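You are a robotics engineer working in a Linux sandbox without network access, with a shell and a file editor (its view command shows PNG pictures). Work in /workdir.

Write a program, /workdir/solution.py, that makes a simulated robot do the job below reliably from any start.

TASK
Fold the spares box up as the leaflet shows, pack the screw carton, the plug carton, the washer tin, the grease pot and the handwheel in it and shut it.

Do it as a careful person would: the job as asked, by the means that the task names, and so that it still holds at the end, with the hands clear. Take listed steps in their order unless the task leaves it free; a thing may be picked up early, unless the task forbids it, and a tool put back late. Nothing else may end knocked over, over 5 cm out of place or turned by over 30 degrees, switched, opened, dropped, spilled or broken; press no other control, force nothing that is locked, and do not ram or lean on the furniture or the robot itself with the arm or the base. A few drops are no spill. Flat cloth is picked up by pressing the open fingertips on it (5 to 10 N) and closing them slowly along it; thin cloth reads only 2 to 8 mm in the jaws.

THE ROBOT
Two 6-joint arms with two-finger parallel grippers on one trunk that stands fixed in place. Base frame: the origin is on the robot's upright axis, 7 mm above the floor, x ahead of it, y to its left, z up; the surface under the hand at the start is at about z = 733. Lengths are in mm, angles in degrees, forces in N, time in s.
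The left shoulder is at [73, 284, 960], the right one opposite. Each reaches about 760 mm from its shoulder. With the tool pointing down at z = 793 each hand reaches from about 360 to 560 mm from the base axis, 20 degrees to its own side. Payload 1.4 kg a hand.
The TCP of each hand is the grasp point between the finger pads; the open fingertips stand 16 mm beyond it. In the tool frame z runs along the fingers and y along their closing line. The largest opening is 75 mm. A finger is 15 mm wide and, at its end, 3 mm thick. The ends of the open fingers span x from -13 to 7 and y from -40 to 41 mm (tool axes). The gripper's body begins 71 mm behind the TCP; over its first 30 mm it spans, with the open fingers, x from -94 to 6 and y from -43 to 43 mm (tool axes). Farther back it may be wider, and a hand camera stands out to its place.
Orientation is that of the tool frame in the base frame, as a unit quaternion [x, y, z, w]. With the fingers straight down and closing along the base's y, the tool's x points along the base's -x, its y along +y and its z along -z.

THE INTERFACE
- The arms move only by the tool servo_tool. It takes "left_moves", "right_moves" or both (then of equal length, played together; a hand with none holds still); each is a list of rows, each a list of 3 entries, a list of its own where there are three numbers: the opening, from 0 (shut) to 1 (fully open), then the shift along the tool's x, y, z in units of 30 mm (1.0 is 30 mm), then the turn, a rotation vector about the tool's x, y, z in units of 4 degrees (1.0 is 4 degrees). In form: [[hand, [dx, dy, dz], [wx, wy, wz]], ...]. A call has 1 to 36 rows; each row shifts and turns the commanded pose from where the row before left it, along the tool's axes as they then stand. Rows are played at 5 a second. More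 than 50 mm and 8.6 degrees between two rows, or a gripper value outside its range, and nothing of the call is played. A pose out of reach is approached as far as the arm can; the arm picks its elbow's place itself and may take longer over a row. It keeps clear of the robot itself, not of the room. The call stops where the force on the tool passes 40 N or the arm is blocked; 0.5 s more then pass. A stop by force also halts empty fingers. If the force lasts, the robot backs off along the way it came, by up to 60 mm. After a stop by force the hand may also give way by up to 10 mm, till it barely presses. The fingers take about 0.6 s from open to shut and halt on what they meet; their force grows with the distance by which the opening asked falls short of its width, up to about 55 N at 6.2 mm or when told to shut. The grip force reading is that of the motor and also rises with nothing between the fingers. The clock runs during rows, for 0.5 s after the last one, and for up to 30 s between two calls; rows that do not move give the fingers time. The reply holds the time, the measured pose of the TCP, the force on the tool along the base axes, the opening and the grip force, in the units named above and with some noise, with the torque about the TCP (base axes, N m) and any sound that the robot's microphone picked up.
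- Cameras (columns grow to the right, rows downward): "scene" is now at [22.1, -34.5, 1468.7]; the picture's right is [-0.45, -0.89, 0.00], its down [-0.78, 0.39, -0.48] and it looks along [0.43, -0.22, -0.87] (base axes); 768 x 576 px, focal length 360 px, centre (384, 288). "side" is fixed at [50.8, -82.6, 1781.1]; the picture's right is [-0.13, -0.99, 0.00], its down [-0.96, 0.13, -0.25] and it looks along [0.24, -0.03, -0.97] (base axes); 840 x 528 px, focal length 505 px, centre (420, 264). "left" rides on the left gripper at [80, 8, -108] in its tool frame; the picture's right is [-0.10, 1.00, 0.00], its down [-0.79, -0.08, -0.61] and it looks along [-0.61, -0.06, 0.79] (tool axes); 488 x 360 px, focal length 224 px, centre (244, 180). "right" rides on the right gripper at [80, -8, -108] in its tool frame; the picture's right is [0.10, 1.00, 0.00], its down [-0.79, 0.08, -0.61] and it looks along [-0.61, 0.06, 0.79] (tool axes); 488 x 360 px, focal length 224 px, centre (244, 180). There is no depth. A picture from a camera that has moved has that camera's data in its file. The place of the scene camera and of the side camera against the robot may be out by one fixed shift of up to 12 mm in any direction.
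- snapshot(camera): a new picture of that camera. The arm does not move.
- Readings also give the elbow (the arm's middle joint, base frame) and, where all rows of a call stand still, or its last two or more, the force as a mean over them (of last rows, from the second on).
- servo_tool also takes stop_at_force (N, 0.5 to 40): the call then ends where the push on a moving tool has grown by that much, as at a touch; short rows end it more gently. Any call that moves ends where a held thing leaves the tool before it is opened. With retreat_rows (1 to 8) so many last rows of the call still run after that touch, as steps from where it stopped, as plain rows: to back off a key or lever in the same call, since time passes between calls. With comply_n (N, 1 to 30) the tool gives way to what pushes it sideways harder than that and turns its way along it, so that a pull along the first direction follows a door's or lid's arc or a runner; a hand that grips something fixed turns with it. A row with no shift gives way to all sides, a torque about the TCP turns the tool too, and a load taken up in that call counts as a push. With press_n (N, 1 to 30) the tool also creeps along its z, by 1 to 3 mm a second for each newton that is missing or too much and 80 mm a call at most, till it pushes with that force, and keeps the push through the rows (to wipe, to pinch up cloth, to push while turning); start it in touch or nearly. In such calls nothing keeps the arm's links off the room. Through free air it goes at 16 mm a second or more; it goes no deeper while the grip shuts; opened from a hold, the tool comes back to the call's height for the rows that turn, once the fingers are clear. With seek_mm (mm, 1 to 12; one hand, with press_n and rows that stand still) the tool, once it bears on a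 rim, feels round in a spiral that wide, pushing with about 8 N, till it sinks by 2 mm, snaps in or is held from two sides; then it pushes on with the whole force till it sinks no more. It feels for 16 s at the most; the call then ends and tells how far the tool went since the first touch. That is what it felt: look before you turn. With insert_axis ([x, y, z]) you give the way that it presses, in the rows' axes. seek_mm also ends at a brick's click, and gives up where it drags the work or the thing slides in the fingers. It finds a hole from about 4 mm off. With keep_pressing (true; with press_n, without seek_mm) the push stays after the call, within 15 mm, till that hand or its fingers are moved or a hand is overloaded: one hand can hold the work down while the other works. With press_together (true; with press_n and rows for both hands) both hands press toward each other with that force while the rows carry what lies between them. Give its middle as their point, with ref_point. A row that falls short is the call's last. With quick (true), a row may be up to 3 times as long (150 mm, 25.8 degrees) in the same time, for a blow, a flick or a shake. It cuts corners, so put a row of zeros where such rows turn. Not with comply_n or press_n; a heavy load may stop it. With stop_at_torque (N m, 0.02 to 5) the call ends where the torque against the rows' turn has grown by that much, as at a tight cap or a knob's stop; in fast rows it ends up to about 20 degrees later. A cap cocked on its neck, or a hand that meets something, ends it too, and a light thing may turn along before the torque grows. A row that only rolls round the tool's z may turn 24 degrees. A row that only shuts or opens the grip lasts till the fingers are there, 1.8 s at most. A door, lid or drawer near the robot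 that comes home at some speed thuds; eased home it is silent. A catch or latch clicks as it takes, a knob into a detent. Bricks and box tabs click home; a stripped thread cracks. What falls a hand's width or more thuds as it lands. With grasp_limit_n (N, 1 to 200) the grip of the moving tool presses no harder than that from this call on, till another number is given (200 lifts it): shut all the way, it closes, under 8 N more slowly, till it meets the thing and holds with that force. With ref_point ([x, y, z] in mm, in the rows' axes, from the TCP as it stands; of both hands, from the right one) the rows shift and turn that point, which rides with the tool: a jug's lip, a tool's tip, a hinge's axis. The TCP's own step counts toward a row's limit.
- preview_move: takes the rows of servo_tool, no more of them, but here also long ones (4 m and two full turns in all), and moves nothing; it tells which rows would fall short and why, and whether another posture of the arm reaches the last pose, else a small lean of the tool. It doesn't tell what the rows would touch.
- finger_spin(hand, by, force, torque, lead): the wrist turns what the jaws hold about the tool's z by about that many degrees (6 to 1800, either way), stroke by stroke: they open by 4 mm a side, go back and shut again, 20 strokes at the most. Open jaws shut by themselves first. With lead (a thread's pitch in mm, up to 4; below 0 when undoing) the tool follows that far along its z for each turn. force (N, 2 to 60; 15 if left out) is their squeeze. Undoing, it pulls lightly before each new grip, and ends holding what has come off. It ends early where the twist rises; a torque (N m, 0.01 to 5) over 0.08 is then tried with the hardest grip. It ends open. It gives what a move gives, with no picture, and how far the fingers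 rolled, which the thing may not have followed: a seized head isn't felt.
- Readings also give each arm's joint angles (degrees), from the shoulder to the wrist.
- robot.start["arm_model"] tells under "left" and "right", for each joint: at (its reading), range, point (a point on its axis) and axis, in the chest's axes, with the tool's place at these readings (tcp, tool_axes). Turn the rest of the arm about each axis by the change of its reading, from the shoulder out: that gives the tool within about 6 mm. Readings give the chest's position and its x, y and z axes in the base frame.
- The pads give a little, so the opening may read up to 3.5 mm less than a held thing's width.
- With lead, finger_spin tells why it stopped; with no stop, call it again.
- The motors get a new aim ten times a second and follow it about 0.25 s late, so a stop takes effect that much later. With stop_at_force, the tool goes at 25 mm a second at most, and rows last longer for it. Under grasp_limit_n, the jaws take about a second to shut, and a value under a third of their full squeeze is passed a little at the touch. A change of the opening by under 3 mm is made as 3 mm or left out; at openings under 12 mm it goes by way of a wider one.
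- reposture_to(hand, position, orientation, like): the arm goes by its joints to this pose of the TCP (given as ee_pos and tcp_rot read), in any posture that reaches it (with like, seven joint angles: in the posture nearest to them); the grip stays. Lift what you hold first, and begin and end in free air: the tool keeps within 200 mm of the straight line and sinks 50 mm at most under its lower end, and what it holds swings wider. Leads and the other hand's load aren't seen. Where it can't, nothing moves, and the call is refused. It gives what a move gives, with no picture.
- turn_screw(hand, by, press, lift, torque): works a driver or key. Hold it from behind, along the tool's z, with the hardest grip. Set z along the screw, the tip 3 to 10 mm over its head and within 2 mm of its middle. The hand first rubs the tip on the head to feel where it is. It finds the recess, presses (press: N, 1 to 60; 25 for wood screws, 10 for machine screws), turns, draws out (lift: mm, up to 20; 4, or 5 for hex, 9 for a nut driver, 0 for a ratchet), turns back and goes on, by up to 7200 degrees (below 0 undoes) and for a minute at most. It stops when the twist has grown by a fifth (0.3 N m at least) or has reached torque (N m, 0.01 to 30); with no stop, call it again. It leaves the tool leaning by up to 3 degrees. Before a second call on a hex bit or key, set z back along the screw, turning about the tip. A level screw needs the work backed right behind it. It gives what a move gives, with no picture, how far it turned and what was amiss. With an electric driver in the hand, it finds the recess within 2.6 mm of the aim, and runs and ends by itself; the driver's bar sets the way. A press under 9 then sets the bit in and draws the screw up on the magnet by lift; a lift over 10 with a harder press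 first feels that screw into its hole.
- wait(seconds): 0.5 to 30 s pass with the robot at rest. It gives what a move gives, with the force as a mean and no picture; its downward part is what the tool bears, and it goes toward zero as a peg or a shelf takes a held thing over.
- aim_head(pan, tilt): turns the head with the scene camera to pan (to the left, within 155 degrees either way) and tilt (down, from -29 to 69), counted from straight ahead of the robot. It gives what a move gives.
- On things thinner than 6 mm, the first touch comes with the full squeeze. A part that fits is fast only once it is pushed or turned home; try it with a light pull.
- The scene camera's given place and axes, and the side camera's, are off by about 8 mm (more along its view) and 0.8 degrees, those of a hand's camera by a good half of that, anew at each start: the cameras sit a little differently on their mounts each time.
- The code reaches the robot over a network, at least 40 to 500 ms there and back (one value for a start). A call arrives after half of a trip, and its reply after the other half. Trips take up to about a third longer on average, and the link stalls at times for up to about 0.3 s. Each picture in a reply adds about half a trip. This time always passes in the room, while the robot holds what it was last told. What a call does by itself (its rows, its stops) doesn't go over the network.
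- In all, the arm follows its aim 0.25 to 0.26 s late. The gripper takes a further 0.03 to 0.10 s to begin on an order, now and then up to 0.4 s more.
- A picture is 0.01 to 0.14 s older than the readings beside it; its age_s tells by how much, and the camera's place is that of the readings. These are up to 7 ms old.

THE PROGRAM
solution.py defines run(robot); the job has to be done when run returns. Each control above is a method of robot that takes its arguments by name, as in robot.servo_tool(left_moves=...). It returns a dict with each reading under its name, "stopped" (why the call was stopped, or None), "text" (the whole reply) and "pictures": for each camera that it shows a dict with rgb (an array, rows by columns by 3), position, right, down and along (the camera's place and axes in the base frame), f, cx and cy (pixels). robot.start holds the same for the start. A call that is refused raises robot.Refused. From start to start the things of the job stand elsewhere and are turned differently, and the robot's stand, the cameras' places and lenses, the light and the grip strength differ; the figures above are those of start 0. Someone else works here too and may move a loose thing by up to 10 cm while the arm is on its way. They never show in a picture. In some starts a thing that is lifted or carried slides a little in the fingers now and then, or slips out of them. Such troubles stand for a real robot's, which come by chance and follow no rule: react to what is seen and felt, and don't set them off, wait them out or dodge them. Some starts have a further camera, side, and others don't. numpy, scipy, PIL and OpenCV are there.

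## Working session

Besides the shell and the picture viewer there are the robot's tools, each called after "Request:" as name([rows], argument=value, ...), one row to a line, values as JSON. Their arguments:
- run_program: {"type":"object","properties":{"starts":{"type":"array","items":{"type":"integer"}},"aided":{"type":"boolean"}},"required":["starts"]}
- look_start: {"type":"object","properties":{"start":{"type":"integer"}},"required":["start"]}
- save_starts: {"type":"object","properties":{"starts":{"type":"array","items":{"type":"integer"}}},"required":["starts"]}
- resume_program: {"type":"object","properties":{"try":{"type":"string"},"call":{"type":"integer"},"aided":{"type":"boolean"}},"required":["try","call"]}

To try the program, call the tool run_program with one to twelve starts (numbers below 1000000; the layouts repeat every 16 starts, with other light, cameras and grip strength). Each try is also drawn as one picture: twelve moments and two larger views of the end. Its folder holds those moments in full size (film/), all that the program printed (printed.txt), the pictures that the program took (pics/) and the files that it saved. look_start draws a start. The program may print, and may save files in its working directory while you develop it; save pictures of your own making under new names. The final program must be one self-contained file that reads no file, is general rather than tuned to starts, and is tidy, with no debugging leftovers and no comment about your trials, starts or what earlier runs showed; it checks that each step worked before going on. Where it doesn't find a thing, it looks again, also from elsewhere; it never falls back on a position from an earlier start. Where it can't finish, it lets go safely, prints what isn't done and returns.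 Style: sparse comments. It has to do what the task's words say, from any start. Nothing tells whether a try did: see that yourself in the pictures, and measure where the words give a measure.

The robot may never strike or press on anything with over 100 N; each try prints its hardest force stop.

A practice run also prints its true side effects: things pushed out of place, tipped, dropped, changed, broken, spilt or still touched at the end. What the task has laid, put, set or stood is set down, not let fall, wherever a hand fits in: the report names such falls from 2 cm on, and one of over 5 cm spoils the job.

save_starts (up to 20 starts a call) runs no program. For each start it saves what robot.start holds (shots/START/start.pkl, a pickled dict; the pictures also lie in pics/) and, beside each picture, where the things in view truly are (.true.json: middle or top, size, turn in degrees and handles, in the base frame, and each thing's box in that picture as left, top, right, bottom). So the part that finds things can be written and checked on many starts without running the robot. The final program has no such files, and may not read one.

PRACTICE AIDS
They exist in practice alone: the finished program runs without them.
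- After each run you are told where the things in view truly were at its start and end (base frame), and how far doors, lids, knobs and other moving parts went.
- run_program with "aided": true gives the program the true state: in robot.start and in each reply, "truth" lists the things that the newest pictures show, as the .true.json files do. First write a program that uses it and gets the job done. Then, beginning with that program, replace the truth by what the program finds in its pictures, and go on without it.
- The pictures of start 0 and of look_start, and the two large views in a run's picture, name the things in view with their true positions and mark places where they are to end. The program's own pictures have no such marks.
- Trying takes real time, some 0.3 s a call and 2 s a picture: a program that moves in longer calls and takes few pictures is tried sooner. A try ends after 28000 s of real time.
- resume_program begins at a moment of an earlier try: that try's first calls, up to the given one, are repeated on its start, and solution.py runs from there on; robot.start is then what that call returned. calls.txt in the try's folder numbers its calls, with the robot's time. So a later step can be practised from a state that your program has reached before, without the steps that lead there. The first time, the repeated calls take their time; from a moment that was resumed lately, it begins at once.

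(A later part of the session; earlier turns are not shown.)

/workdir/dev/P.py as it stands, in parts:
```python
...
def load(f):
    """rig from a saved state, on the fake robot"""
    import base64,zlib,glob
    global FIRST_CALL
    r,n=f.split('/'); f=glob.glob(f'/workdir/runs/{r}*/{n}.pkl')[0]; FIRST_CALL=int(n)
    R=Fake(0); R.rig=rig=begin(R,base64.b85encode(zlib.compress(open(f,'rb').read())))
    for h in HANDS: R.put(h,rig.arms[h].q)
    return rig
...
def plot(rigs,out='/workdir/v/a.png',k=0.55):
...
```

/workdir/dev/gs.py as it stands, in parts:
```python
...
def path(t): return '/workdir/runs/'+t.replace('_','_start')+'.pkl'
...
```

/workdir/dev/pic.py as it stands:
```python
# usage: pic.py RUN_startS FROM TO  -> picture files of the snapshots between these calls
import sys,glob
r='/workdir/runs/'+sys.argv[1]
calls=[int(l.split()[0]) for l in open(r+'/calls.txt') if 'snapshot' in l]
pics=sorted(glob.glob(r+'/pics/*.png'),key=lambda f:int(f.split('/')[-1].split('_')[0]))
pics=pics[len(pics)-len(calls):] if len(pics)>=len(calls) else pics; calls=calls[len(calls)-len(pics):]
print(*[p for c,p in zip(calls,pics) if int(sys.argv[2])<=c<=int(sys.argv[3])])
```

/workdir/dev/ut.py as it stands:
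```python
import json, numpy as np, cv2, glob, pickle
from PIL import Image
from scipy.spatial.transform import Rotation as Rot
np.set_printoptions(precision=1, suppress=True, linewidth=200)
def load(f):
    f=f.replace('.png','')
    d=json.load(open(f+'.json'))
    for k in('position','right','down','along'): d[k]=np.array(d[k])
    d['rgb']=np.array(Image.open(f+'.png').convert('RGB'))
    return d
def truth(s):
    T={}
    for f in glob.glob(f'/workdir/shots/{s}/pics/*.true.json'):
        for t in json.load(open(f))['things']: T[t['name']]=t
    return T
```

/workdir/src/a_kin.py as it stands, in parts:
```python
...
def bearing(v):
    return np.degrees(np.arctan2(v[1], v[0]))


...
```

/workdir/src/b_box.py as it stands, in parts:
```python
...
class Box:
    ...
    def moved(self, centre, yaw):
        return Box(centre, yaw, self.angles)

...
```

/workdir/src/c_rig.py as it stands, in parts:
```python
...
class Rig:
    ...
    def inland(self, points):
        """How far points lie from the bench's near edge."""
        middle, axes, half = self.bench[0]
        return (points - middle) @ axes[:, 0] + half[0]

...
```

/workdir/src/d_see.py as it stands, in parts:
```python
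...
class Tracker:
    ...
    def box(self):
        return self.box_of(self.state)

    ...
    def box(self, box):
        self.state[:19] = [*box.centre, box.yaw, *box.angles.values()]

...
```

```bash
cd /workdir/src; cat d_see.py
```

```text
# ---------------------------------------------------------------- seeing

BENCH_HEIGHT = 740.0
MOUNTS = {"left": ((79.7, 8.1, -108.1), (-0.4974, -0.5472, 1.6015)), "right": ((80.7, -8.3, -107.3), (-0.5342, -0.4841, 1.4144))}
FINGER_OUTLINE = np.array([(9.8, 19, -48), (6, 7.5, -10.5), (6, 2.7, 16), (6, 0, 16), (-7, 0, 16), (-40, -0.3, -34)])


def rim_samples():
    """Points along the edges of each panel, the way out of the panel there, and whether that edge is a cut one."""
    rows = []
    for index, (_, _, _, flat) in enumerate(PANELS.values()):
        for a, b in zip(flat, np.roll(flat, -1, 0)):
            out = unit(np.cross(b - a, Z))
            out *= np.sign(out @ (a - flat.mean(0)))
            for point in np.linspace(a, b, 2 * int(np.linalg.norm(b - a) / 7) + 1)[1::2]:
                cut = all(cv2.pointPolygonTest(np.float32(other[3][:, :2]), tuple((point + out)[:2]), False) < 0 for other in PANELS.values())
                rows.append((index, point, out, cut))
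    return [np.array(column) for column in zip(*rows)]


RIM_PANEL, RIM_POINT, RIM_OUT, RIM_CUT = rim_samples()
RIM_EDGE = np.cumsum(np.r_[0, (np.diff(RIM_PANEL) != 0) | (np.abs(np.diff(RIM_OUT, axis=0)).max(1) > 0.01)])


def rim(box):
    """The rim's points in the room, with the ways out and the panels' normals."""
    shifts, turns = (np.array(part)[RIM_PANEL] for part in zip(*map(box.pose, PANELS)))
    return shifts + np.einsum("nij,nj->ni", turns, RIM_POINT), np.einsum("nij,nj->ni", turns, RIM_OUT), turns[..., 2]


class Lens:
    def __init__(self, place, axes, f, centre):
        self.place, self.axes, self.f, self.centre = place, axes, f, centre

    def pixels(self, points):
        seen = (points - self.place) @ self.axes
        return np.clip(seen[..., :2] * self.f / np.maximum(seen[..., 2:], 1.0), -2e4, 2e4) + self.centre

    def on_level(self, pixels, z):
        rays = (pixels - self.centre) / self.f @ self.axes.T[:2] + self.axes[:, 2]
        return self.place + rays * (z - self.place[2]) / np.minimum(rays[..., 2:], -0.05)

    def edges(self, points, alongs, outs):
        """The pixels of points on edges, and the edges' normals in the picture."""
        at = self.pixels(points)
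        normals = unit(self.pixels(points + alongs) - at)[:, ::-1] * (-1, 1)
        return at, normals * np.sign(((self.pixels(points + outs) - at) * normals).sum(1))[:, None]


def sample(image, pixels):
    return map_coordinates(image, [pixels[..., 1], pixels[..., 0]], np.float32, order=1)


def across(image, at, normals, offsets):
    return sample(image, at[:, None] + normals[:, None] * np.reshape(offsets, (-1, 1)))


class View:
    """A picture with its colours sorted. The bench, told from the grey of the robot below, gives the camera's colour cast."""

    def __init__(self, camera, picture, cast=None):
        self.camera, self.picture = camera, picture
        self.q, self.mount, self.arms = None, None, []
        self.rgb = cv2.GaussianBlur(np.float32(picture["rgb"]), (0, 0), 0.8)
        r, g, b = np.moveaxis(self.rgb, 2, 0)
        warm, golden = (r - g) / (r + g + 8), (g - b) / (g + b + 8)
        bench = (warm < np.median(warm[-40:, 150:340]) - 0.05) & (golden > -0.02)
        if bench.sum() > (500 if cast is None else 5000):
            cast = np.median([warm[bench], golden[bench]], 1) - (-0.095, 0.04)
        self.cast = cast
        self.warm, self.golden = np.subtract([warm, golden], np.reshape((0.02, 0.06) if cast is None else cast, (2, 1, 1)))
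        self.ruddy, self.yellow = r - g, r * self.golden
        self.card = (np.abs(self.warm - 0.095) < 0.05) & (np.abs(self.golden - 0.135) < 0.08)
        self.green = (self.warm < -0.045) & (self.golden > -0.04)
        level = np.median(np.r_[g[self.green | self.card], 90])
        self.pale = (np.abs(self.warm + 0.005) < 0.04) & (g > 1.05 * level)
        self.black = g < 0.75 * level
        self.kind = np.float32(self.card) - (self.green | self.pale)
        self.light = np.log(r + 12)

    def lens(self, errors):
        """The errors are the camera's turn, that of its focal length in percent, and those of what carries it."""
        picture = self.picture
        if self.camera == "scene":
            place = picture["position"] + errors[4:]
            axes = turned(errors[:3]) @ Rot.from_matrix(np.transpose([picture[key] for key in ("right", "down", "along")])).as_matrix()
        else:
            p, R = Build(self.camera, errors[4:]).pose(self.q)
            place = p + R @ (MOUNTS[self.camera][0] + self.mount)
            axes = R @ turned(errors[:3]) @ Rot.from_rotvec(MOUNTS[self.camera][1]).as_matrix()
        return Lens(place, axes, picture["f"] * (1 + errors[3] / 100), np.array([picture["cx"], picture["cy"]]) - 0.5)

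    def cover(self, lens, box):
        mask = np.zeros(self.card.shape, np.uint8)
        for name in PANELS:
            cv2.fillPoly(mask, [np.int32(lens.pixels(box.outline(name)).round())], 1)
        return mask

    def misfit(self, lens, box):
        """The share of bare bench where the box should be."""
        inside = cv2.erode(self.cover(lens, box), np.ones((5, 5))) > 0
        return self.green[inside].sum() / ((self.green | self.card)[inside].sum() + 1)

    def past_arms(self, lens):
        clear = np.pad(np.ones(np.subtract(self.card.shape, 4), np.uint8), 2)
        for centres, radii in self.arms:
            for pixel, depth, radius in zip(lens.pixels(centres), (centres - lens.place) @ lens.axes[:, 2], radii):
                if depth > 1.5 * radius + 10:
                    cv2.circle(clear, tuple(map(int, pixel)), int(lens.f * (radius + 2) / depth), 0, -1)
        return clear

    def likeness(self, lens, clear, box, names):
        """How well the picture bears out the faces and edges of these panels, and the row of flutes in the cut ones."""
        points, outs, faces = rim(box)
        own = np.isin(RIM_PANEL, [list(PANELS).index(name) for name in names])
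        own[own] = ~box.hides(lens.place, points[own] + outs[own])
        points, outs, faces = points[own], outs[own], faces[own]
        alongs, sights = np.cross(outs, faces), unit(lens.place - points)
        facing, at = (outs * sights).sum(1) > 0, lens.pixels(points)
        weight = np.minimum(np.linalg.norm(lens.pixels(points + 7 * alongs) - at, axis=1), 7) * sample(clear, at)
        near = points + np.multiply.outer(np.arange(-1.5, 2) * FLUTE / 4, alongs)
        waves = (sample(self.light, lens.pixels(near)) * np.exp(2j * np.pi / FLUTE * (near * alongs).sum(2))).mean(0)
        signs = [3 * waves / (np.abs(waves) + 0.05) * RIM_CUT[own] * facing]
        for face in (faces, -faces):
            sides = across(self.light, *lens.edges(points + face * CARD / 2, alongs, np.cross(alongs, sights)), (-1, 1))
            signs.append(np.tanh((sides[:, 1] - sides[:, 0]) / 0.3) * (facing | ((face * sights).sum(1) > 0)))
        by_edge = weight * signs @ (RIM_EDGE[own, None] == np.unique(RIM_EDGE[own]))
        return np.abs(by_edge).sum() + 0.16 * self.kind[(self.cover(lens, box) & clear) > 0].sum()

    def skyline(self, lens, box):
        """Which of the rim's points lie on the box's outline, with their pixels and normals."""
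        points, outs, faces = rim(box)
        alongs = np.cross(outs, faces)
        aside = np.cross(alongs, points - lens.place)
        aside *= np.sign((aside * outs).sum(1))[:, None]
        lift = np.sign((aside * faces).sum(1))[:, None] * CARD / 2
        at, normals = lens.edges(points + lift * faces, alongs, unit(aside))
        free = across(self.cover(lens, box), at, normals, (2, 5, 8)).max(1) == 0
        free &= (at > 3).all(1) & (at < 2 * lens.centre - 3).all(1)
        return free, at[free], normals[free]

    def card_edges(self, at, normals, reach):
        """How far along each normal the card ends; nan where it doesn't."""
        offsets = np.arange(-reach - 3, reach + 3.1, 0.5)
        kind, ruddy = (across(image, at, normals, offsets) for image in (self.kind, self.ruddy))
        drop = ruddy[:, 4:-8] - ruddy[:, 8:-4]
        score = drop * (kind[:, :-12] > 0.5) * (kind[:, 12:] < -0.5) * (1 - 0.5 * np.abs(offsets[6:-6]) / reach)
        rows, k = np.arange(len(at)), score[:, 1:-1].argmax(1) + 1
        before, peak, after = drop[rows, k - 1], drop[rows, k], drop[rows, k + 1]
        found = (score[rows, k] > 3) & (peak >= np.maximum(before, after))
        return np.where(found, offsets[k + 6] + 0.25 * (before - after) / np.minimum(before - 2 * peak + after, -1e-6), np.nan)


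def mount_error(view):
    """How far a hand's camera sits from its nominal place, from the outline of the open fingers."""
    corners = FINGER_OUTLINE + Y * OPEN / 2
    points, alongs = [], []
    for side, (a, b, count) in product((1, -1), zip(corners, corners[1:], (12, 8, 3, 3, 12))):
        points += list(np.linspace(a, b, count + 2)[1:-1] * (1, side, 1))
        alongs += [unit(b - a) * (side, 1, side)] * count
    points, picture = np.array(points), view.picture
    place, turn = MOUNTS[view.camera]
    lens = Lens(place, Rot.from_rotvec(turn).as_matrix(), picture["f"], np.array([picture["cx"], picture["cy"]]) - 0.5)
    normals = unit(lens.pixels(points + alongs) - lens.pixels(points))[:, ::-1] * (-1, 1)
    slopes = np.gradient(view.rgb[..., :2].max(2))[::-1]

    def contrast(pixels):
        return sum(sample(slope, pixels) * normals[:, k] for k, slope in enumerate(slopes))

    shifts = np.array(list(product(np.arange(-16.5, 17, 1.5), repeat=3)))
    shift = shifts[np.tanh(contrast(lens.pixels(points - shifts[:, None])) / 4).mean(1).argmax()]
    for reach in (4, 2.5, 2):
        tried = lens.pixels(points - shift) + np.multiply.outer(np.arange(-reach, reach + 0.1, 0.25), normals)
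        edges = tried[contrast(tried).argmax(0), np.arange(len(points))]
        shift = least_squares(lambda s: ((lens.pixels(points - s) - edges) * normals).sum(1), shift, loss="soft_l1", f_scale=0.4).x
    return shift


class Tracker:
    """A Kalman filter over the box's place and angles and the errors of the cameras and arms."""

    PARTS = {"place": np.r_[0:4], "angles": np.r_[4:19], "scene": np.r_[19:26], "left": np.r_[26:50], "right": np.r_[50:74]}
    PLAY = np.array([0.1, 0.15, 0.2, 0.4, 0.3, 0.3])
    HAND = np.r_[0.5, 0.5, 0.5, 1, 0.6, 1.5, 1.5, 5, 1.5, 5, PLAY, 12, 6, 6, 0.8, 0.8, 2, 2, 2]

    def __init__(self):
        self.state = np.zeros(74)
        self.spread = np.diag(np.r_[0, 0, 8, 0, 0, np.full(14, 0.4), 0.6, 0.6, 0.6, 1, 6, 6, 8, self.HAND, self.HAND] ** 2)
        self.postures = dict.fromkeys(HANDS, 0.0)

    @staticmethod
    def box_of(state):
        return Box(state[:3], state[3], zip(PANELS, state[4:19]))

    @property
    def box(self):
        return self.box_of(self.state)

    @box.setter
    def box(self, box):
        self.state[:19] = [*box.centre, box.yaw, *box.angles.values()]

    def lens(self, view):
        return view.lens(self.state[self.PARTS[view.camera]])

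    def build(self, hand):
        return Build(hand, self.state[self.PARTS[hand][4:]])

    def doubt(self, shift=0.0, turn=0.0, angles=()):
        more = np.r_[shift, shift, 0, turn, [dict(angles).get(name, 0) for name in PANELS]]
        self.spread[:19, :19] += np.diag(more ** 2)

    def loosen(self, hand, q):
        """What is known of the joints' play fades as the arm moves."""
        kept = np.exp(-np.linalg.norm(q - self.postures[hand]) / 60)
        play = self.PARTS[hand][10:16]
        self.state[play] *= kept
        self.spread[play] *= kept
        self.spread[:, play] *= kept
        self.spread[play, play] += (1 - kept ** 2) * self.PLAY ** 2
        self.postures[hand] = q

    def update(self, view):
        """Fits the box's outline to a picture. Returns how many points of it agree."""
        def outline(state):
            return view.lens(state[self.PARTS[view.camera]]).pixels(rim(self.box_of(state))[0])

        if view.camera in HANDS:
            self.loosen(view.camera, view.q)
        state, first = self.state, outline(self.state)
        slopes = np.zeros((*first.shape, len(state)))
        for k in np.r_[0:19, self.PARTS[view.camera]]:
            slopes[..., k] = (outline(state + 0.05 * np.eye(len(state))[k]) - first) / 0.05
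        for reach in (45, 30, 20, 13, 8, 5, 3, 2):
            lens, box = view.lens(state[self.PARTS[view.camera]]), self.box_of(state)
            free, at, normals = view.skyline(lens, box)
            J = np.einsum("ni,nik->nk", normals, slopes[free])
            unsure = 3 * np.sqrt(np.einsum("nk,nk->n", J @ self.spread, J)) + 4
            if reach > 1.5 * unsure.max(initial=4):
                continue
            off = view.card_edges(at, normals, reach)
            misfit = off + J @ (state - self.state)
            found = np.abs(misfit) < 1.5 * unsure
            J, misfit, left = J[found], misfit[found], off[found]
            for _ in range(6):
                noise = (0.5 + reach / 8) ** 2 * (1 + (4 * left / reach) ** 2) ** (1 if reach > 5 else 2)
                gain = np.linalg.solve(J @ self.spread @ J.T + np.diag(noise), J @ self.spread).T
                left = misfit - J @ gain @ misfit
            state = self.state + gain @ misfit
        agreeing = int((np.abs(left) < 0.8).sum())
        if agreeing < max(10, 0.6 * len(left)):
            return 0
        self.state, self.spread = state, self.spread - gain @ J @ self.spread
        self.spread = (self.spread + self.spread.T) / 2
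        return agreeing


class TopView:
    """A picture redrawn from above, as if all of it lay at one height."""

    def __init__(self, view, lens, middle, size, step, yaw=0.0):
        ticks = np.arange(-size / 2, size / 2 + step / 2, step)
        self.view, self.step = view, step
        self.points = middle + ticks[:, None, None] * heading(yaw + 90) + ticks[:, None] * heading(yaw)
        self.pixels = np.float32(lens.pixels(self.points))

    def of(self, image):
        return cv2.remap(np.float32(image), self.pixels, None, cv2.INTER_LINEAR)

    def stencil(self, polygons, reach):
        n = int(reach / self.step)
        fine = np.zeros((8 * n + 4,) * 2, np.float32)
        for polygon in polygons:
            cv2.fillPoly(fine, [np.int32(polygon[:, :2] * 4 / self.step + 4 * n + 2)], 1)
        return cv2.resize(fine, (2 * n + 1,) * 2, interpolation=cv2.INTER_AREA)

    def best(self, scores):
        k = np.unravel_index(scores.argmax(), scores.shape)
        return scores[k], self.points[k]


def slid(image, stencil):
    return cv2.filter2D(image, -1, stencil, borderType=cv2.BORDER_CONSTANT)


def find_box(view, lens, box):
    """The likeliest places for a box that is folded like this one."""
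    plan = TopView(view, lens, np.array([400, 0, box.centre[2]]), 1300, 4)
    card, other = plan.of(view.card), plan.of(view.kind < 0)
    found = []
    for yaw in range(-180, 180, 3):
        outlines = (lens.pixels(box.moved(box.centre, yaw).outline(name)) for name in PANELS)
        shape = plan.stencil([lens.on_level(pixels, box.centre[2]) - box.centre for pixels in outlines], 440)
< truncated lines 296-314 >
...]), z), -1)
    bare, pale, card = (sample(np.float32(mask), lens.pixels(strip @ axes.T)) for mask in (view.green, view.pale, view.card))
    paper = np.convolve((pale + card - 3 * bare)[:9].mean(0), np.ones(420), "valid")
    edge = np.argmax(paper - np.arange(len(paper)) / 5)
    foot = strip[0, edge] - X * np.clip(pale[:, edge + 20:edge + 70].sum(0).mean(), 15, 35)
    return [block(0 * Z, axes, low - 40 * Z, high + 300 * Y)], [
        block(0 * Z, axes, (high[0], -2e3, 0), (2e3, 2e3, 2e3)), block(0 * Z, axes, (-500, low[1], 0), (2e3, -2e3, 2e3)),
        block(axes @ foot, axes @ rot(Y, 22.2), 0 * Z, (50, 435, 319))]


class Spare:
    """A thing to be packed. It shows its colour down to some depth below its top."""

    hub = None

    def __init__(self, size, depth=0, colour=None):
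        self.size, self.depth, self.colour = np.array(size, float), depth, colour
        self.round = size[0] == size[1]
        self.radius = np.linalg.norm(self.outline(0)[0])
        self.foot, self.yaw, self.packed, self.tries = None, 0.0, False, 0

    def place(self, box, moved):
        """Its foot and yaw once the box has been moved."""
        return (box.carried(self.foot, moved), self.yaw + moved.yaw - box.yaw) if self.packed else (self.foot, self.yaw)

    def block(self, foot, yaw):
        half = self.size * (0.45 if self.round else 0.5)
        return block(foot, rot(Z, yaw), half * (-1, -1, 0), (*half[:2], self.size[2]))

    def outline(self, yaw):
        if self.round:
            return np.array([heading(deg) for deg in range(0, 360, 20)]) * self.size[0] / 2
        return np.array([(-1, -1, 0), (1, -1, 0), (1, 1, 0), (-1, 1, 0)]) * self.size / 2 @ rot(Z, yaw).T

    def scores(self, plan, lens, top, turn):
        """For each yaw, how well it fits at each point of the plan."""
        own = cv2.morphologyEx(plan.of(self.colour(plan.view)), cv2.MORPH_CLOSE, np.ones((9 // plan.step | 1,) * 2))
        for yaw in (0,) if self.round else range(0, 180, turn):
            lower = lens.on_level(lens.pixels(top + self.outline(yaw) - self.depth * Z), top[2]) - top
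            shape = plan.stencil([cv2.convexHull(np.float32([*self.outline(yaw), *lower])[:, :2].copy())[:, 0]], 70)
            ring = cv2.dilate(shape, np.ones((12 // plan.step + 1,) * 2)) - shape
            yield slid(own, shape / shape.sum() - ring / (ring.sum() + 1)), yaw

    def find(self, view, lens, near, size, walls=()):
        """Looks for it on a square round a point of what it stands on. Returns its foot and yaw, or None."""
        top, clear = near + self.size[2] * Z, view.past_arms(lens) | (view.camera in HANDS)
        for size, step, turn in ((size, 2, 15), (24, 1, 2)):
            plan = TopView(view, lens, top, size + 110, step)
            open_ground = plan.of(clear) * (np.abs(plan.points - top).max(2) < size / 2) * (block_gaps(plan.points, 10, walls) > 0)
            score, top, yaw = max(((*plan.best(open_ground * scores), yaw) for scores, yaw in self.scores(plan, lens, top, turn)),
                                  key=lambda each: each[0])
        return (top - self.size[2] * Z, yaw) if score > 0.45 else None


class Handwheel(Spare):
    """It is known by the brass bush in its black hub, and held by that hub, given by its width and the height of its foot."""

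    hub = (22, 12)

    def scores(self, plan, lens, top, turn):
        brass, radii = plan.of(plan.view.yellow), np.hypot(*np.mgrid[-12:13:plan.step, -12:13:plan.step])
        bush = slid(brass, (radii < 8) / (radii < 8).sum())
        around = cv2.dilate(cv2.GaussianBlur(np.abs(brass), (0, 0), 1 / plan.step), np.uint8(np.abs(radii - 12) < 0.6 * plan.step))
        black = plan.of(plan.view.black)
        yield (bush - around) / (np.abs(bush) + 4) * np.minimum(4 * slid(black, (radii > 9) / (radii > 9).sum()), 2), 0


def spares():
    return {
        "screw carton": Spare((68, 44, 22), 22, lambda view: view.golden < -0.1),
        "plug carton": Spare((54, 40, 22), 22, lambda view: (view.golden > 0.3) & (view.yellow > 14) & (view.warm < 0.25)),
        "washer tin": Spare((46, 46, 20), 0, lambda view: view.pale),
        "grease pot": Spare((40, 40, 24), 8, lambda view: view.warm > 0.25),
        "handwheel": Handwheel((46, 46, 24)),
    }


def best_of(fits):
    return max(fits, key=lambda fit: fit[1])


class Eyes:
    """Keeps the rig's knowledge of the box, the spares and its own arms up to date."""

    def __init__(self, rig):
        self.rig, self.tracker = rig, Tracker()
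        self.casts, self.mounts, self.rng = {}, {hand: [] for hand in HANDS}, np.random.default_rng(0)

    def view(self, camera):
        arms, reply = self.rig.arms, self.rig.robot.wait(seconds=0.5)
        view = View(camera, self.rig.robot.snapshot(camera=camera)["pictures"][camera], self.casts.get(camera))
        self.casts[camera] = view.cast
        for arm in arms.values():
            arm.read(reply)
            centres, radii = arm.build.balls(arm.q[None], arm.opening)
            view.arms.append((centres[0], radii))
        if camera in HANDS:
            mounts = self.mounts[camera]
            if len(mounts) < 7 and arms[camera].opening > OPEN - 1:
                mounts.append(mount_error(view))
            view.q, view.mount = arms[camera].posture(), np.median(mounts, 0)
        return view

    def fitted(self, views, box, *doubts):
        """What the tracker would make of these pictures, starting from this box, and how many points then agree."""
        tracker = deepcopy(self.tracker)
        tracker.box = box
        tracker.doubt(*doubts)
        return tracker, sum(map(tracker.update, views))

    def believe(self, tracker, agreeing):
        self.tracker = tracker
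        self.rig.relocate(tracker.box)
        for hand, arm in self.rig.arms.items():
            arm.build = tracker.build(hand)
        return agreeing

    def locate(self, view, box):
        return best_of(self.fitted([view], each, 12, 2) for each in [box] + find_box(view, self.tracker.lens(view), box))

    def confirm(self):
        view = self.view("scene")
        if view.misfit(self.tracker.lens(view), self.rig.box) > 0.04:
            raise Failed("the box has moved")

    def track(self, hands=(), shift=3, turn=1):
        """Finds the box again, which has most likely moved no further than this. Returns how far it has."""
        box, views = self.rig.box, [self.view(camera) for camera in ("scene", *hands)]
        tracker, agreeing = self.fitted(views, box, shift, turn)
        if not agreeing or views[0].misfit(tracker.lens(views[0]), tracker.box) > 0.04:
            log('LOST', agreeing, round(views[0].misfit(tracker.lens(views[0]), tracker.box), 3))
            tracker, agreeing = self.fitted(views, self.locate(views[0], box)[0].box, 12, 3)
        if not agreeing:
            raise Failed("the box is not to be seen")
        self.believe(tracker, agreeing)
        return box.distance(tracker.box)

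    def gauge(self, shapes, views=()):
        """Finds out which of these sets of angles the box has. Returns whether all the pictures bear that out."""
        views, names = views or [self.view(camera) for camera in ("scene", *HANDS)], list(shapes[0])

        def fit(box, doubt=20):
            return self.fitted(views, box, 8, 3, {name: doubt if name in names else 1 for name in list(PANELS)[1:]})

        fits, others = [fit(self.rig.box)], [self.rig.box.folded(shape) for shape in ({}, *shapes[::len(shapes) // 6])]
        if best_of(fits)[1] < 40:
            fits += map(fit, others)
            log('GLOST', [fit[1] for fit in fits])
        if best_of(fits)[1] < 40:
            fits += [fit(self.locate(views[0], other)[0].box) for other in others]
            log([fit[1] for fit in fits[-len(others):]])
        tracker = best_of(fits)[0]
        box, lenses, moving = tracker.box, [tracker.lens(view) for view in views], borne_by(names)
        clears = [view.past_arms(lens) for view, lens in zip(views, lenses)]

        @cache
        def score(angles):
            shape = box.folded(dict(zip(names, angles)))
            return sum(view.likeness(lens, clear, shape, moving) for view, lens, clear in zip(views, lenses, clears))

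        best = [tuple(shape[name] for name in names) for shape in (*shapes, box.angles)]
        for step in (2, 1, 1):
            best = [near for angles in sorted(set(best), key=score)[-5:] for near in product(*((a - step, a, a + step) for a in angles))]
        box = self.rig.box.moved(box.centre, box.yaw).folded(dict(zip(names, max(best, key=score))))
        agreeing = self.believe(*fit(box, 1.5))
        log_gauge(self, names, views, box)
        misfits = [view.misfit(self.tracker.lens(view), self.rig.box) for view in views]
        log(*[] if agreeing > 30 and misfits[0] < 0.025 and max(misfits) < 0.1 else ['UNSURE', agreeing, np.round(misfits, 3) * 100])
        return agreeing > 30 and misfits[0] < 0.025 and max(misfits) < 0.1 and self.rig.inland(box.centre) > 0

    def inspect(self, shapes):
        """Gauges from three sides: with the arms out of the way, and then with each hand in turn."""
        rig = self.rig
        for _ in range(3):
            rig.park(*HANDS)
            views = [self.view("scene")]
            if "back wall" in shapes[0]:
                self.gauge(shapes, views)
            target = np.mean([rig.box.outline(name).mean(0) for name in shapes[0]], 0)
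            for hand in HANDS:
                sights = unit(target - [self.tracker.lens(view).place for view in views])
                for option in sorted(self.lookouts([hand], [target]), key=lambda option: max(sights @ unit(target - option.steps[0].p)))[:3]:
                    with suppress(Failed):
                        rig.travel(hand, option.steps[0])
                        views.append(self.view(hand))
                        break
                rig.park(hand)
            if self.gauge(shapes, views):
                return
        raise Failed("the box is not to be seen")

    def survey(self):
        rig, blank = self.rig, Box((400, 0, BENCH_HEIGHT), 0)
        for pan, tilt in ((-5, 62), (15, 66), (-25, 55)):
            rig.robot.aim_head(pan=pan, tilt=tilt)
            view = self.view("scene")
            rig.bench, rig.walls = find_room(view, self.tracker.lens(view), BENCH_HEIGHT)
            rig.park(*HANDS)
            tracker, agreeing = self.locate(self.view("scene"), blank)
            if agreeing > 60:
                break
        else:
            raise Failed("the flat box is not to be seen")
        self.believe(tracker, agreeing)
        self.look_round()
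        for hand in HANDS:
            self.calibrate(hand)
        self.look_round()
        for name in spares().keys() - rig.spares.keys():
            self.search(name)

    def look_round(self):
        rig, view = self.rig, self.view("scene")
        self.believe(*self.fitted([view], rig.box))
        rig.bench, rig.walls = find_room(view, self.tracker.lens(view), rig.box.centre[2])
        for name in spares():
            self.spot(name, view)

    def count(self, names):
        """Finds these spares again; one that isn't seen anywhere is taken to be hidden where it was."""
        self.rig.park(*HANDS)
        view = self.glance("scene")
        for name in names:
            with suppress(Failed):
                if not self.spot(name, view, 260):
                    self.search(name)

    def glance(self, camera):
        view = self.view(camera)
        self.believe(*self.fitted([view], self.rig.box, 1, 0.4))
        return view

    def spot(self, name, view, size=None):
        """Looks for a spare on a square round its last place, or on all of the bench."""
        rig = self.rig
        spare, z, lens = rig.spares.get(name) or spares()[name], rig.box.centre[2], self.tracker.lens(view)
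        found = spare.find(view, lens, spare.foot if size else np.array([480, -80, z]), size or 760, rig.walls)
        if found:
            foot, spare.yaw = found
            if size and view.camera in HANDS and np.linalg.norm(foot - spare.foot) < 30:
                # A flat view tells little about the distance.
                sight = unit(foot - lens.place)
                ahead = unit(sight * (1, 1, 0))
                foot = foot - ahead * (ahead @ (foot - spare.foot)) * np.interp(-sight[2], (0.62, 0.78), (0.9, 0))
            spare.packed, rig.spares[name] = rig.box.holds(foot), spare
            spare.foot = np.array([*foot[:2], z + CARD * spare.packed])
            log_spot(self, name, view)
        return bool(found)

    def search(self, name):
        rig = self.rig
        rig.park(*HANDS)
        last = [rig.spares[name].foot] if name in rig.spares else []
        if self.spot(name, self.glance("scene")):
            return
        for target in 2 * last + [rig.box.at(x, y, 0) for x, y in ((0, -300), (0, 0), (150, -450), (-100, -450), (180, -150), (-150, -150))]:
            for option in self.lookouts(HANDS, [target], 60)[:1]:
                with suppress(Failed):
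                    rig.travel(option.hand, option.steps[0])
                    found = self.spot(name, self.glance(option.hand)) or self.spot(name, self.glance("scene"))
                    rig.park(option.hand)
                    if found:
                        return
        raise Failed(f"the {name} is not to be seen")

    def lookouts(self, hands, targets, count=150):
        """Free postures from which a hand's camera sees one of these points."""
        rig, rng, options = self.rig, self.rng, []
        for hand, target, _ in product(hands, targets, range(count)):
            R = leaning(*rng.uniform(0, (360, 360, 38)))
            sight = R @ (-0.45, 0, 0.89)
            if sight[2] < -0.65:
                options.append(Option(hand, [Step(target - sight * rng.uniform(230, 330), R, OPEN, np.array(MOUNTS[hand][0]))]))
        return [option for option in rig.rate(options)
                if option.merit > -10 and rig.berth(option.balls) > 45 and rig.apart(option.hand, option.balls) > 12]

    def calibrate(self, hand):
        rig, arm = self.rig, self.rig.arms[hand]
        targets = [rig.box.at(x, y, 0) for x, y in ((-90, -120), (90, -120), (100, 100), (0, -100))]
        goals = arm.postures([option.steps[0] for option in self.lookouts([hand], targets)])
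        visited, good = [], 0
        while good < 6:
            if len(visited) >= min(len(goals), 14):
                raise Failed(f"the {hand} camera does not find the box")
            novelty = np.linalg.norm(goals[:, None] - visited, axis=2).min(1) if visited else -np.abs(goals - goals.mean(0)).sum(1)
            visited.append(goals[novelty.argmax()])
            with suppress(Failed):
                rig.go(hand, visited[-1], OPEN)
                good += self.believe(*self.fitted([self.view(hand)], rig.box)) > 25
        rig.park(hand)
        arm.doubt = 0.0
```

```bash
cd /workdir/src; sed -n 290,322p d_see.py; cat ../dev/P.py; cat ../dev/lq.sh; tail -c 900 ../runs/145_start36/log.txt
```

```text
    plan = TopView(view, lens, np.array([400, 0, box.centre[2]]), 1300, 4)
    card, other = plan.of(view.card), plan.of(view.kind < 0)
    found = []
    for yaw in range(-180, 180, 3):
        outlines = (lens.pixels(box.moved(box.centre, yaw).outline(name)) for name in PANELS)
        shape = plan.stencil([lens.on_level(pixels, box.centre[2]) - box.centre for pixels in outlines], 440)
        border = cv2.dilate(shape, np.ones((9, 9))) - shape
        found.append((*plan.best(slid(card, shape - 2 * border) - 3 * slid(other, shape)), yaw))
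    return [box.moved(centre, yaw) for _, centre, yaw in sorted(found, key=lambda each: -each[0])[:6]]


def find_room(view, lens, z):
    """The bench, and the walls and the leaflet that stand at it, as blocks."""
    plan = TopView(view, lens, np.array([300, 0, z]), 1600, 3)
    green = cv2.morphologyEx(np.uint8(plan.of(view.green & (view.rgb[..., 1] > 35)) > 0.5), cv2.MORPH_OPEN, np.ones((5, 5)))
    border = plan.points[green > cv2.erode(green, np.ones((3, 3)))]

    def bounds(yaw):
        points = border @ rot(Z, yaw)
        low, high = np.percentile(points, (1.5, 98.5), axis=0)
        return (np.minimum(np.abs(points - low), np.abs(points - high))[:, :2] < 4).sum(), low, high

    yaw = max(np.arange(-20, 70, 0.5), key=lambda yaw: bounds(yaw)[0])
    axes, (_, low, high) = rot(Z, yaw), bounds(yaw)
    strip = np.stack(np.broadcast_arrays(high[0] - np.arange(100.0, 145)[:, None], np.arange(low[1], high[1]), z), -1)
    bare, pale, card = (sample(np.float32(mask), lens.pixels(strip @ axes.T)) for mask in (view.green, view.pale, view.card))
    paper = np.convolve((pale + card - 3 * bare)[:9].mean(0), np.ones(420), "valid")
    edge = np.argmax(paper - np.arange(len(paper)) / 5)
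    foot = strip[0, edge] - X * np.clip(pale[:, edge + 20:edge + 70].sum(0).mean(), 15, 35)
    return [block(0 * Z, axes, low - 40 * Z, high + 300 * Y)], [
        block(0 * Z, axes, (high[0], -2e3, 0), (2e3, 2e3, 2e3)), block(0 * Z, axes, (-500, low[1], 0), (2e3, -2e3, 2e3)),
        block(axes @ foot, axes @ rot(Y, 22.2), 0 * Z, (50, 435, 319))]

import sys,pickle,time,os
sys.dont_write_bytecode=True
for _f in ('a_kin','b_box','c_rig','d_see','e_plan','f_fold','g_pack','h_lid','i_run','x_practice'): exec(compile(open(f'/workdir/src/{_f}.py').read(),f'/workdir/src/{_f}.py','exec'))
from ut import truth
class Fake:
    class Refused(Exception): pass
    def __init__(s,n):
        s.start=pickle.load(open(f'/workdir/shots/{n}/start.pkl','rb')); s.r={k:v for k,v in s.start.items() if k!='arm_model'}; s.r['text']=''; s.rows=0
    def put(s,h,q): p,R=frames(h,q)[2:]; s.r[h+'_ee_pos']=p;s.r[h+'_tcp_rot']=Rot.from_matrix(R).as_quat()
    def servo_tool(s,**k):
        s.rows+=len(k.get('left_moves') or k['right_moves'])+3
        for h in HANDS: s.put(h,s.rig.arms[h].aim); s.r[h+'_opening']=s.rig.arms[h].width or 9
        return s.r
    def __getattr__(s,n): return lambda **k:s.r
def scene(n):
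    """rig for a layout, in the true frame"""
    R=Fake(n); R.rig=rig=Rig(Spy(R)); T=truth(n); b=T['spares box']; z=b['foot_top_z'][0]; rig.box=Box([*b['centre'][:2],z],b['yaw'])
    v=View('scene',R.start['pictures']['scene']); rig.bench,rig.walls=find_room(v,v.lens(np.zeros(7)),z)
    m,A,h=rig.walls[2]; B=rig.bench[0][1]
    u=(np.array(T['leaflet']['centre'])@B)[1] if 'leaflet' in T else (rig.bench[0][0]@B)[1]-rig.bench[0][2][1]+570
    rig.walls[2]=(m+B[:,1]*(u-m@B[:,1]),A,h)
    for a in rig.arms.values(): a.doubt=0
    for k,s in spares().items():
        if k in T: s.foot,s.yaw=np.r_[T[k]['centre'][:2],z],T[k]['yaw']; rig.spares[k]=s
    rig.B=B; rig.byaw=bearing(B[:,0]); rig.wall=(rig.bench[0][0]@B)[0]+rig.bench[0][2][0]
    return rig
def blind():
    global FLEX,LOUD,save,deliver,log_end
    FLEX=FLEX*0; LOUD=True; save=lambda rig,tag:log(tag); log_end=lambda *a:0
    Eyes.confirm=Eyes.track=Eyes.gauge=Eyes.count=lambda *a,**k:0
    Eyes.inspect=lambda e,s:e.rig.park(*HANDS)
    def deliver(rig,name,goals):
        sp=rig.spares[name]
        for i in range(5):
            t=transfers(rig,name,goals)
            if t: sp.foot=sp.foot+t[0].steps[2].p-t[0].way.p; sp.yaw+=bearing((t[0].steps[2].R@t[0].way.R.T)[:,0]); sp.packed=rig.box.holds(sp.foot); sp.tries=0; log(round(float(t[0].merit))); return
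            d=draws(rig,name); log('draw')
            if not d: break
            sp.foot=sp.foot+d[0].steps[2].p-d[0].way.p
        raise Failed('CANNOT MOVE')
def load(f):
    """rig from a saved state, on the fake robot"""
    import base64,zlib,glob
    global FIRST_CALL
    r,n=f.split('/'); f=glob.glob(f'/workdir/runs/{r}*/{n}.pkl')[0]; FIRST_CALL=int(n)
    R=Fake(0); R.rig=rig=begin(R,base64.b85encode(zlib.compress(open(f,'rb').read())))
    for h in HANDS: R.put(h,rig.arms[h].q)
    return rig
def keep(rig,n,k): pickle.dump((rig.box.centre,rig.box.yaw,rig.box.angles,{a:(s.foot,s.yaw) for a,s in rig.spares.items()},0),open(f'/workdir/dev/st/{n}_{k}.pkl','wb'))
def at(n,k):
    rig=scene(n); c,y,a,S,_=pickle.load(open(f'/workdir/dev/st/{n}_{k}.pkl','rb')); rig.box=Box(c,y,a)
    rig.spares={name:s for name,s in rig.spares.items() if name in S}
    for name,s in rig.spares.items(): s.foot,s.yaw=S[name]; s.packed=rig.box.holds(s.foot)
    rig.park(*HANDS); return rig
def plot(rigs,out='/workdir/v/a.png',k=0.55):
    ims=[]
    for rig in rigs:
        im=np.full((int(750*k),int(1000*k),3),255,np.uint8); px=lambda p:np.int32(np.c_[(450-p[:,1])*k,(850-p[:,0])*k])
        for m,A,h in rig.bench+rig.walls[2:]+TRUNK: cv2.polylines(im,[px(m+(np.array([(-1,-1,-1),(1,-1,-1),(1,1,-1),(-1,1,-1)])*h)@A.T)],True,(0,128,0))
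        for n in PANELS: cv2.polylines(im,[px(rig.box.outline(n))],True,(0,90,160))
        for n,s in rig.spares.items(): cv2.polylines(im,[px(s.foot+s.outline(s.yaw))],True,(200,0,0)); cv2.putText(im,n[0],tuple(map(int,px(s.foot[None])[0]+(-4,4))),0,0.4,(0,0,0))
        ims.append(im)
    ims+=[ims[0]*0]*(-len(ims)%min(3,len(ims))); cv2.imwrite(out,np.vstack([np.hstack(ims[i:i+3]) for i in range(0,len(ims),3)]))
# usage: lq.sh RUN START FROMSTEP [width]
sed -n "/#$3 *\$/,\$p" /workdir/runs/$1_start$2/log.txt | tail -n +2 | sed -E 's/the finger slipped off the card//g; s/the arms were stopped: //g; s/the force on the tool passed its limit//g; s/  +/ /g; s/\(the readings are[^=]*one//; s/DRIFT (.)[a-z]* \[[^]]*\]/D\1/g; s/^[0-9]+s //; s/\. / /g; s/\.\]/]/g; s/row [0-9]+ \(row [0-9]+: the arm//; s/ mm and [0-9.]+ degrees\)//' | cut -c1-${4:-400}; echo
  1.] 0 rs90/90 #1 
512s <lfe@328> plan-21 r (-5, 1, -10) 55,55 peak159,1N g 92/91/91,90/91/91  => [-5.  1.] 0 lfe90/91 #2 
578s <rfe@368> plan-23 l (-5, -1, -10) -55,-165 peak161,-0N g 91/90/90,90/90/90  => [-6.  1.] 0 rfe90/90 #3 
643s <lbe@408> place -150->-53 400,-60,2 slid l 3 3 plan-44 l (-5, 1, 30) 55,-55 peak158,1N g 92/91/91,89/85/85  => [-5.  1.] 0 lbe89/85 #4 
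750s <rbe@461> place -150->-34 340,-140,2 [470 thud] LOST 0 0.804 FAILED the box is not to be seen GLOST [0, 0, 0, 0, 0, 0, 0, 0, 0] [0, 0, 20, 0, 0, 19, 0, 0] g 91/72/72,-30/-45/-45 UNSURE 18 [0. 0. 0.] GLOST [20, 20, 19, 19, 23, 19, 19, 23, 21] [17, 25, 20, 20, 21, 19, 19, 22] g 91/75/75,-30/90/90 UNSURE 16 [0. 0.] GLOST [18, 18, 18, 21, 15, 19, 19, 19, 20] [17, 18, 20, 16, 19, 17, 18, 16] g 91/72/72,-30/93/93 UNSURE 20 [0. 0.] <err@495> ERR Failed('the box is not to be seen') ['job:2240', 'fold:1792', 'inspect:1166'] 
```

```bash
cd /workdir/dev; python3 pic.py 145_start36 455 475; sed -n 458,476p ../runs/145_start36/calls.txt | cut -c1-200; cat mont.py
```

```text
/workdir/runs/145_start36/pics/492_left.png /workdir/runs/145_start36/pics/496_right.png /workdir/runs/145_start36/pics/499_scene.png /workdir/runs/145_start36/pics/502_scene.png /workdir/runs/145_start36/pics/504_right.png /workdir/runs/145_start36/pics/509_scene.png /workdir/runs/145_start36/pics/511_scene.png
458 854.9 s servo_tool
459 856.1 s wait
460 856.2 s snapshot
461 862.0 s servo_tool
462 865.7 s wait
463 865.9 s snapshot
464 877.1 s servo_tool
465 878.3 s wait
466 878.4 s snapshot
467 879.7 s wait
468 879.8 s snapshot
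469 889.1 s servo_tool
470 892.7 s servo_tool
471 896.2 s servo_tool
472 897.4 s wait
473 897.6 s snapshot
474 900.6 s wait
475 900.7 s snapshot
476 907.8 s servo_tool
import sys, numpy as np
from PIL import Image, ImageDraw
# usage: mont.py out cols scale [rot] files...
out=sys.argv[1]; cols=int(sys.argv[2]); sc=float(sys.argv[3]); fs=sys.argv[4:]
rot=False; crop=None
if fs[0]=='rot': rot=True; fs=fs[1:]
if fs[0].startswith('crop'): crop=tuple(map(int,fs[0][4:].split(','))); fs=fs[1:]
ims=[]
for f in fs:
    im=Image.open(f).convert('RGB')
    if crop: im=im.crop(crop)
    if rot: im=im.rotate(180)
    im=im.resize((int(im.width*sc),int(im.height*sc)),Image.LANCZOS)
    ImageDraw.Draw(im).text((3,3),f.split('/')[-1],fill=(255,255,0))
    ims.append(im)
w=max(i.width for i in ims);h=max(i.height for i in ims)
M=Image.new('RGB',(w*cols,h*((len(ims)+cols-1)//cols)))
for k,i in enumerate(ims): M.paste(i,(w*(k%cols),h*(k//cols)))
M.save(out)
```

```bash
cd /workdir/dev; python3 - <<E
from P import *
rig=load('145_start36/461'); print(rig.bench, rig.box.centre, rig.inland(np.array([340,-140,740.])), rig.inland(rig.box.centre))
r2=load('145_start36/461'); r2.box=r2.box.moved(np.array([340,-140,740.]),2)
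plot([rig,r2],'/workdir/v/b.png',0.6)
E
P=/workdir/runs/145_start36/pics; python3 mont.py /workdir/v/a.png 2 0.75 $P/502_scene.png $P/509_scene.png /workdir/v/b.png
```

```text
[(array([114.9, 162.7, 723.2]), array([[ 0.7, -0.8,  0. ],
       [ 0.8,  0.7,  0. ],
       [ 0. ,  0. ,  1. ]]), array([463.8, 738. ,  20. ]))] [402.3 -61.9 742.6] 383.0306548424228 482.7912211660451
```

View /workdir/v/a.png

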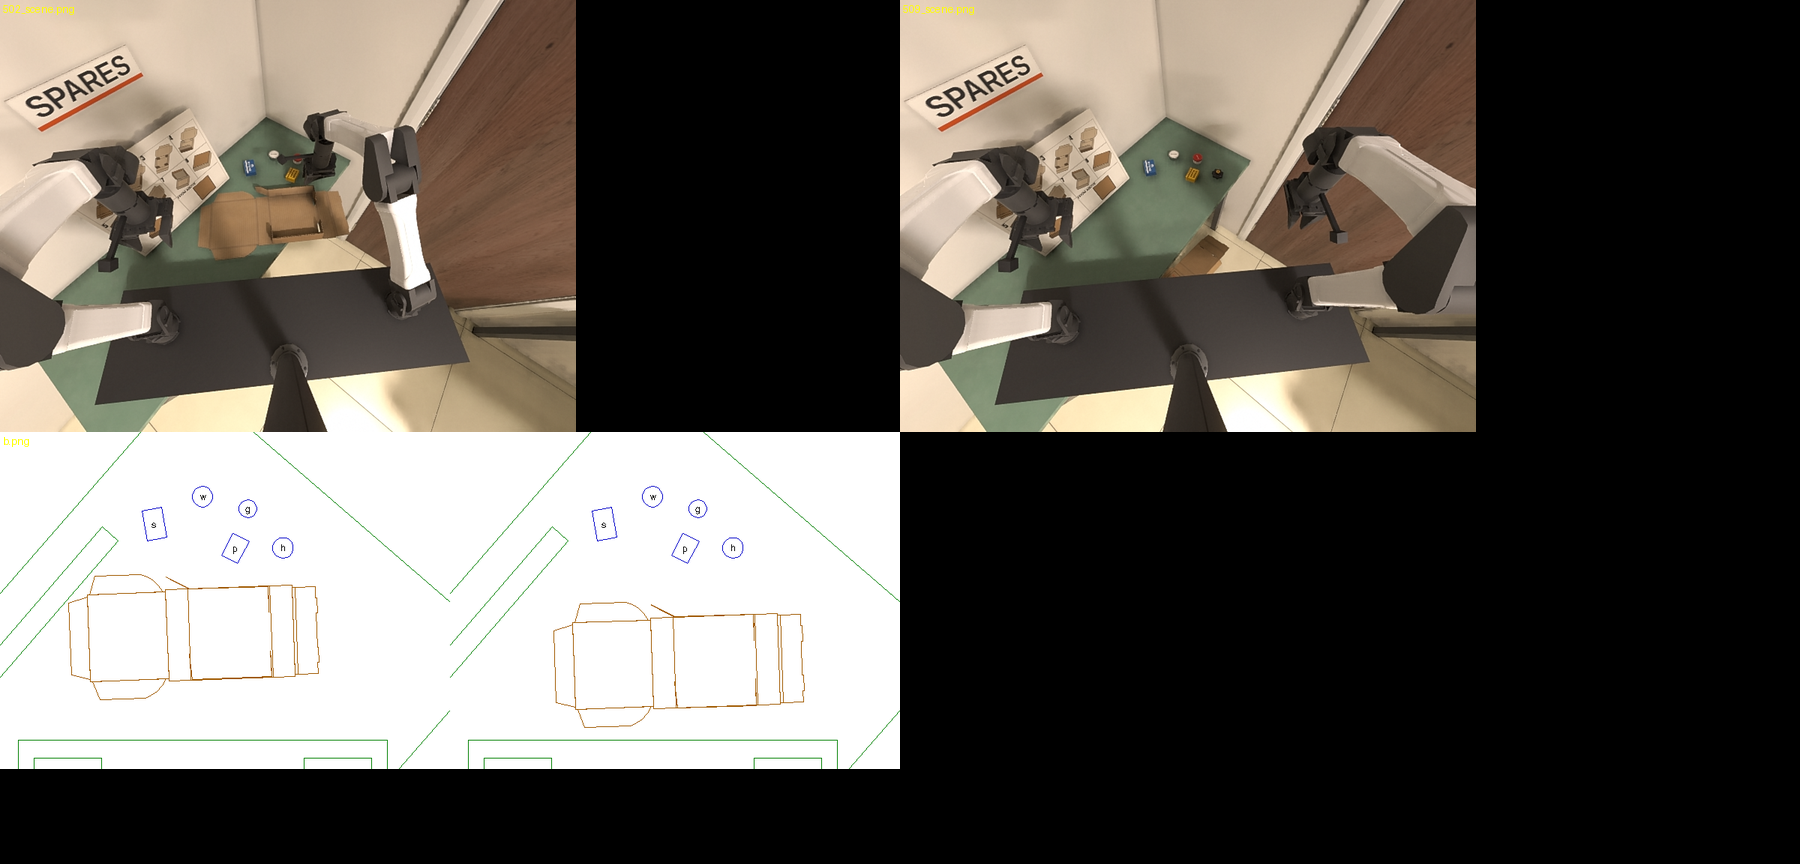

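```bash
cd /workdir/dev; python3 - <<E
from P import *
import glob,json
from hs import *
for f in sorted(glob.glob('/workdir/runs/14[345]_start*')):
    ps=sorted(int(os.path.basename(p)[:-4]) for p in glob.glob(f+'/[0-9]*.pkl'))
    if not ps: continue
    S=pickle.load(open(f'{f}/{ps[0]}.pkl','rb'))[0]; m,A,h=S['bench'][0]
    print(os.path.basename(f),ps[0],(2*h[:2]).round(),round(bearing(A[:,0]),1),((m@A)[:2]-h[:2]).round(),end=' | ')
E
cat hs.py | head -30; ls ../runs/145_start36/pics | grep scene.png | head -6
```

```text
144_start17 49 [ 487. 1472.] 41.0 [ 183. -627.] | 144_start18 50 [ 485. 1476.] 5.0 [ 224. -466.] | 144_start19 50 [ 490. 1356.] 39.5 [ 206. -590.] | 144_start20 49 [ 483. 1469.] 49.0 [ 130. -675.] | 144_start22 50 [ 485. 1477.] 45.5 [ 129. -746.] | 144_start23 49 [ 488. 1329.] 47.0 [ 182. -616.] | 144_start24 49 [ 488. 1479.] 49.0 [ 132. -661.] | 144_start25 49 [ 486. 1385.] 46.5 [ 118. -690.] | 144_start26 49 [ 488. 1482.] 46.0 [ 119. -633.] | 144_start28 50 [ 487. 1466.] 38.5 [ 125. -671.] | 144_start29 51 [ 484. 1363.] 51.5 [ 112. -684.] | 144_start30 51 [ 482. 1398.] 39.0 [ 125. -610.] | 145_start32 54 [ 490. 1479.] 44.0 [ 200. -615.] | 145_start33 49 [ 488. 1465.] 41.0 [ 181. -622.] | 145_start36 52 [ 928. 1476.] 49.0 [-266. -718.] | 145_start37 50 [ 490. 1473.] 45.0 [ 218. -679.] | 145_start39 56 [ 489. 1478.] 46.5 [ 187. -613.] | 145_start40 49 [ 487. 1477.] 48.5 [ 141. -664.] | 145_start41 49 [ 486. 1402.] 46.0 [ 120. -688.] | 145_start42 49 [ 486. 1396.] 45.5 [ 124. -627.] | 145_start43 49 [ 484. 1475.] 45.0 [  93. -762.] | 145_start45 51 [ 486. 1423.] 51.5 [ 113. -688.] | 145_start46 50 [ 488. 1477.] 39.0 [ 169. -659.] | 145_start47 50 [ 485. 1478.] 47.0 [ 123. -736.] | """test set of spare sightings: every picture of packing/set-aside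 phases with an approximate lens and the true place"""
from P import *
import glob,json
from PIL import Image
def pictures(run):
    r='/workdir/runs/'+run
    calls=[int(l.split()[0]) for l in open(r+'/calls.txt') if 'snapshot' in l]
    pics=sorted(glob.glob(r+'/pics/*.png'),key=lambda f:int(f.split('/')[-1].split('_')[0]))
    pics=pics[len(pics)-len(calls):] if len(pics)>=len(calls) else pics; calls=calls[len(calls)-len(pics):]
    return dict(zip(calls,pics))

NAMES={short(k):k for k in spares()}
def picture(f):
    pic=json.load(open(f[:-3]+'json')); pic['rgb']=np.array(Image.open(f).convert('RGB')); pic['position']=np.array(pic['position']); return pic
def cases(run):
    r='/workdir/runs/'+run; L=open(r+'/log.txt').read(); m=re.search(r'<p@(\d+)',L)
    if not m: return []
    a=int(m[1]); m2=re.search(r'<(lf|err|end)@(\d+)',L[m.end():]); b=int(m2[2]) if m2 else 9999
    off=np.array([*map(float,re.findall(r'=> \[([^]]*)\]',L[:m.start()])[-1].split()),0])
    try: rig=load(f'{run}/{b}')
    except Exception as e: print(run,e); return []
    S=[l.split() for l in open(r+'/spots.txt')]; out=[]; seen=set()
    first=min([int(s[0]) for s in S if int(s[0])>a and s[2]!='scene'],default=b)
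    for n,f in pictures(run).items():
        if not first<=n<b: continue
        cam=f.split('_')[-1][:-4]; pic=json.load(open(f[:-3]+'json')); pic['position']=np.array(pic['position']); v=View.__new__(View); v.camera,v.picture=cam,pic
        if cam in HANDS:
            A=Rot.from_matrix(np.transpose([pic[k] for k in ('right','down','along')])).as_matrix()
            R=A@Rot.from_rotvec(MOUNTS[cam][1]).as_matrix().T; v.q=ik(cam,pic['position']-R@MOUNTS[cam][0],R); v.mount=np.median(rig.eyes.mounts[cam],0)
        lens=rig.eyes.tracker.lens(v)
000_scene.png
003_scene.png
008_scene.png
010_scene.png
067_scene.png
071_scene.png
```

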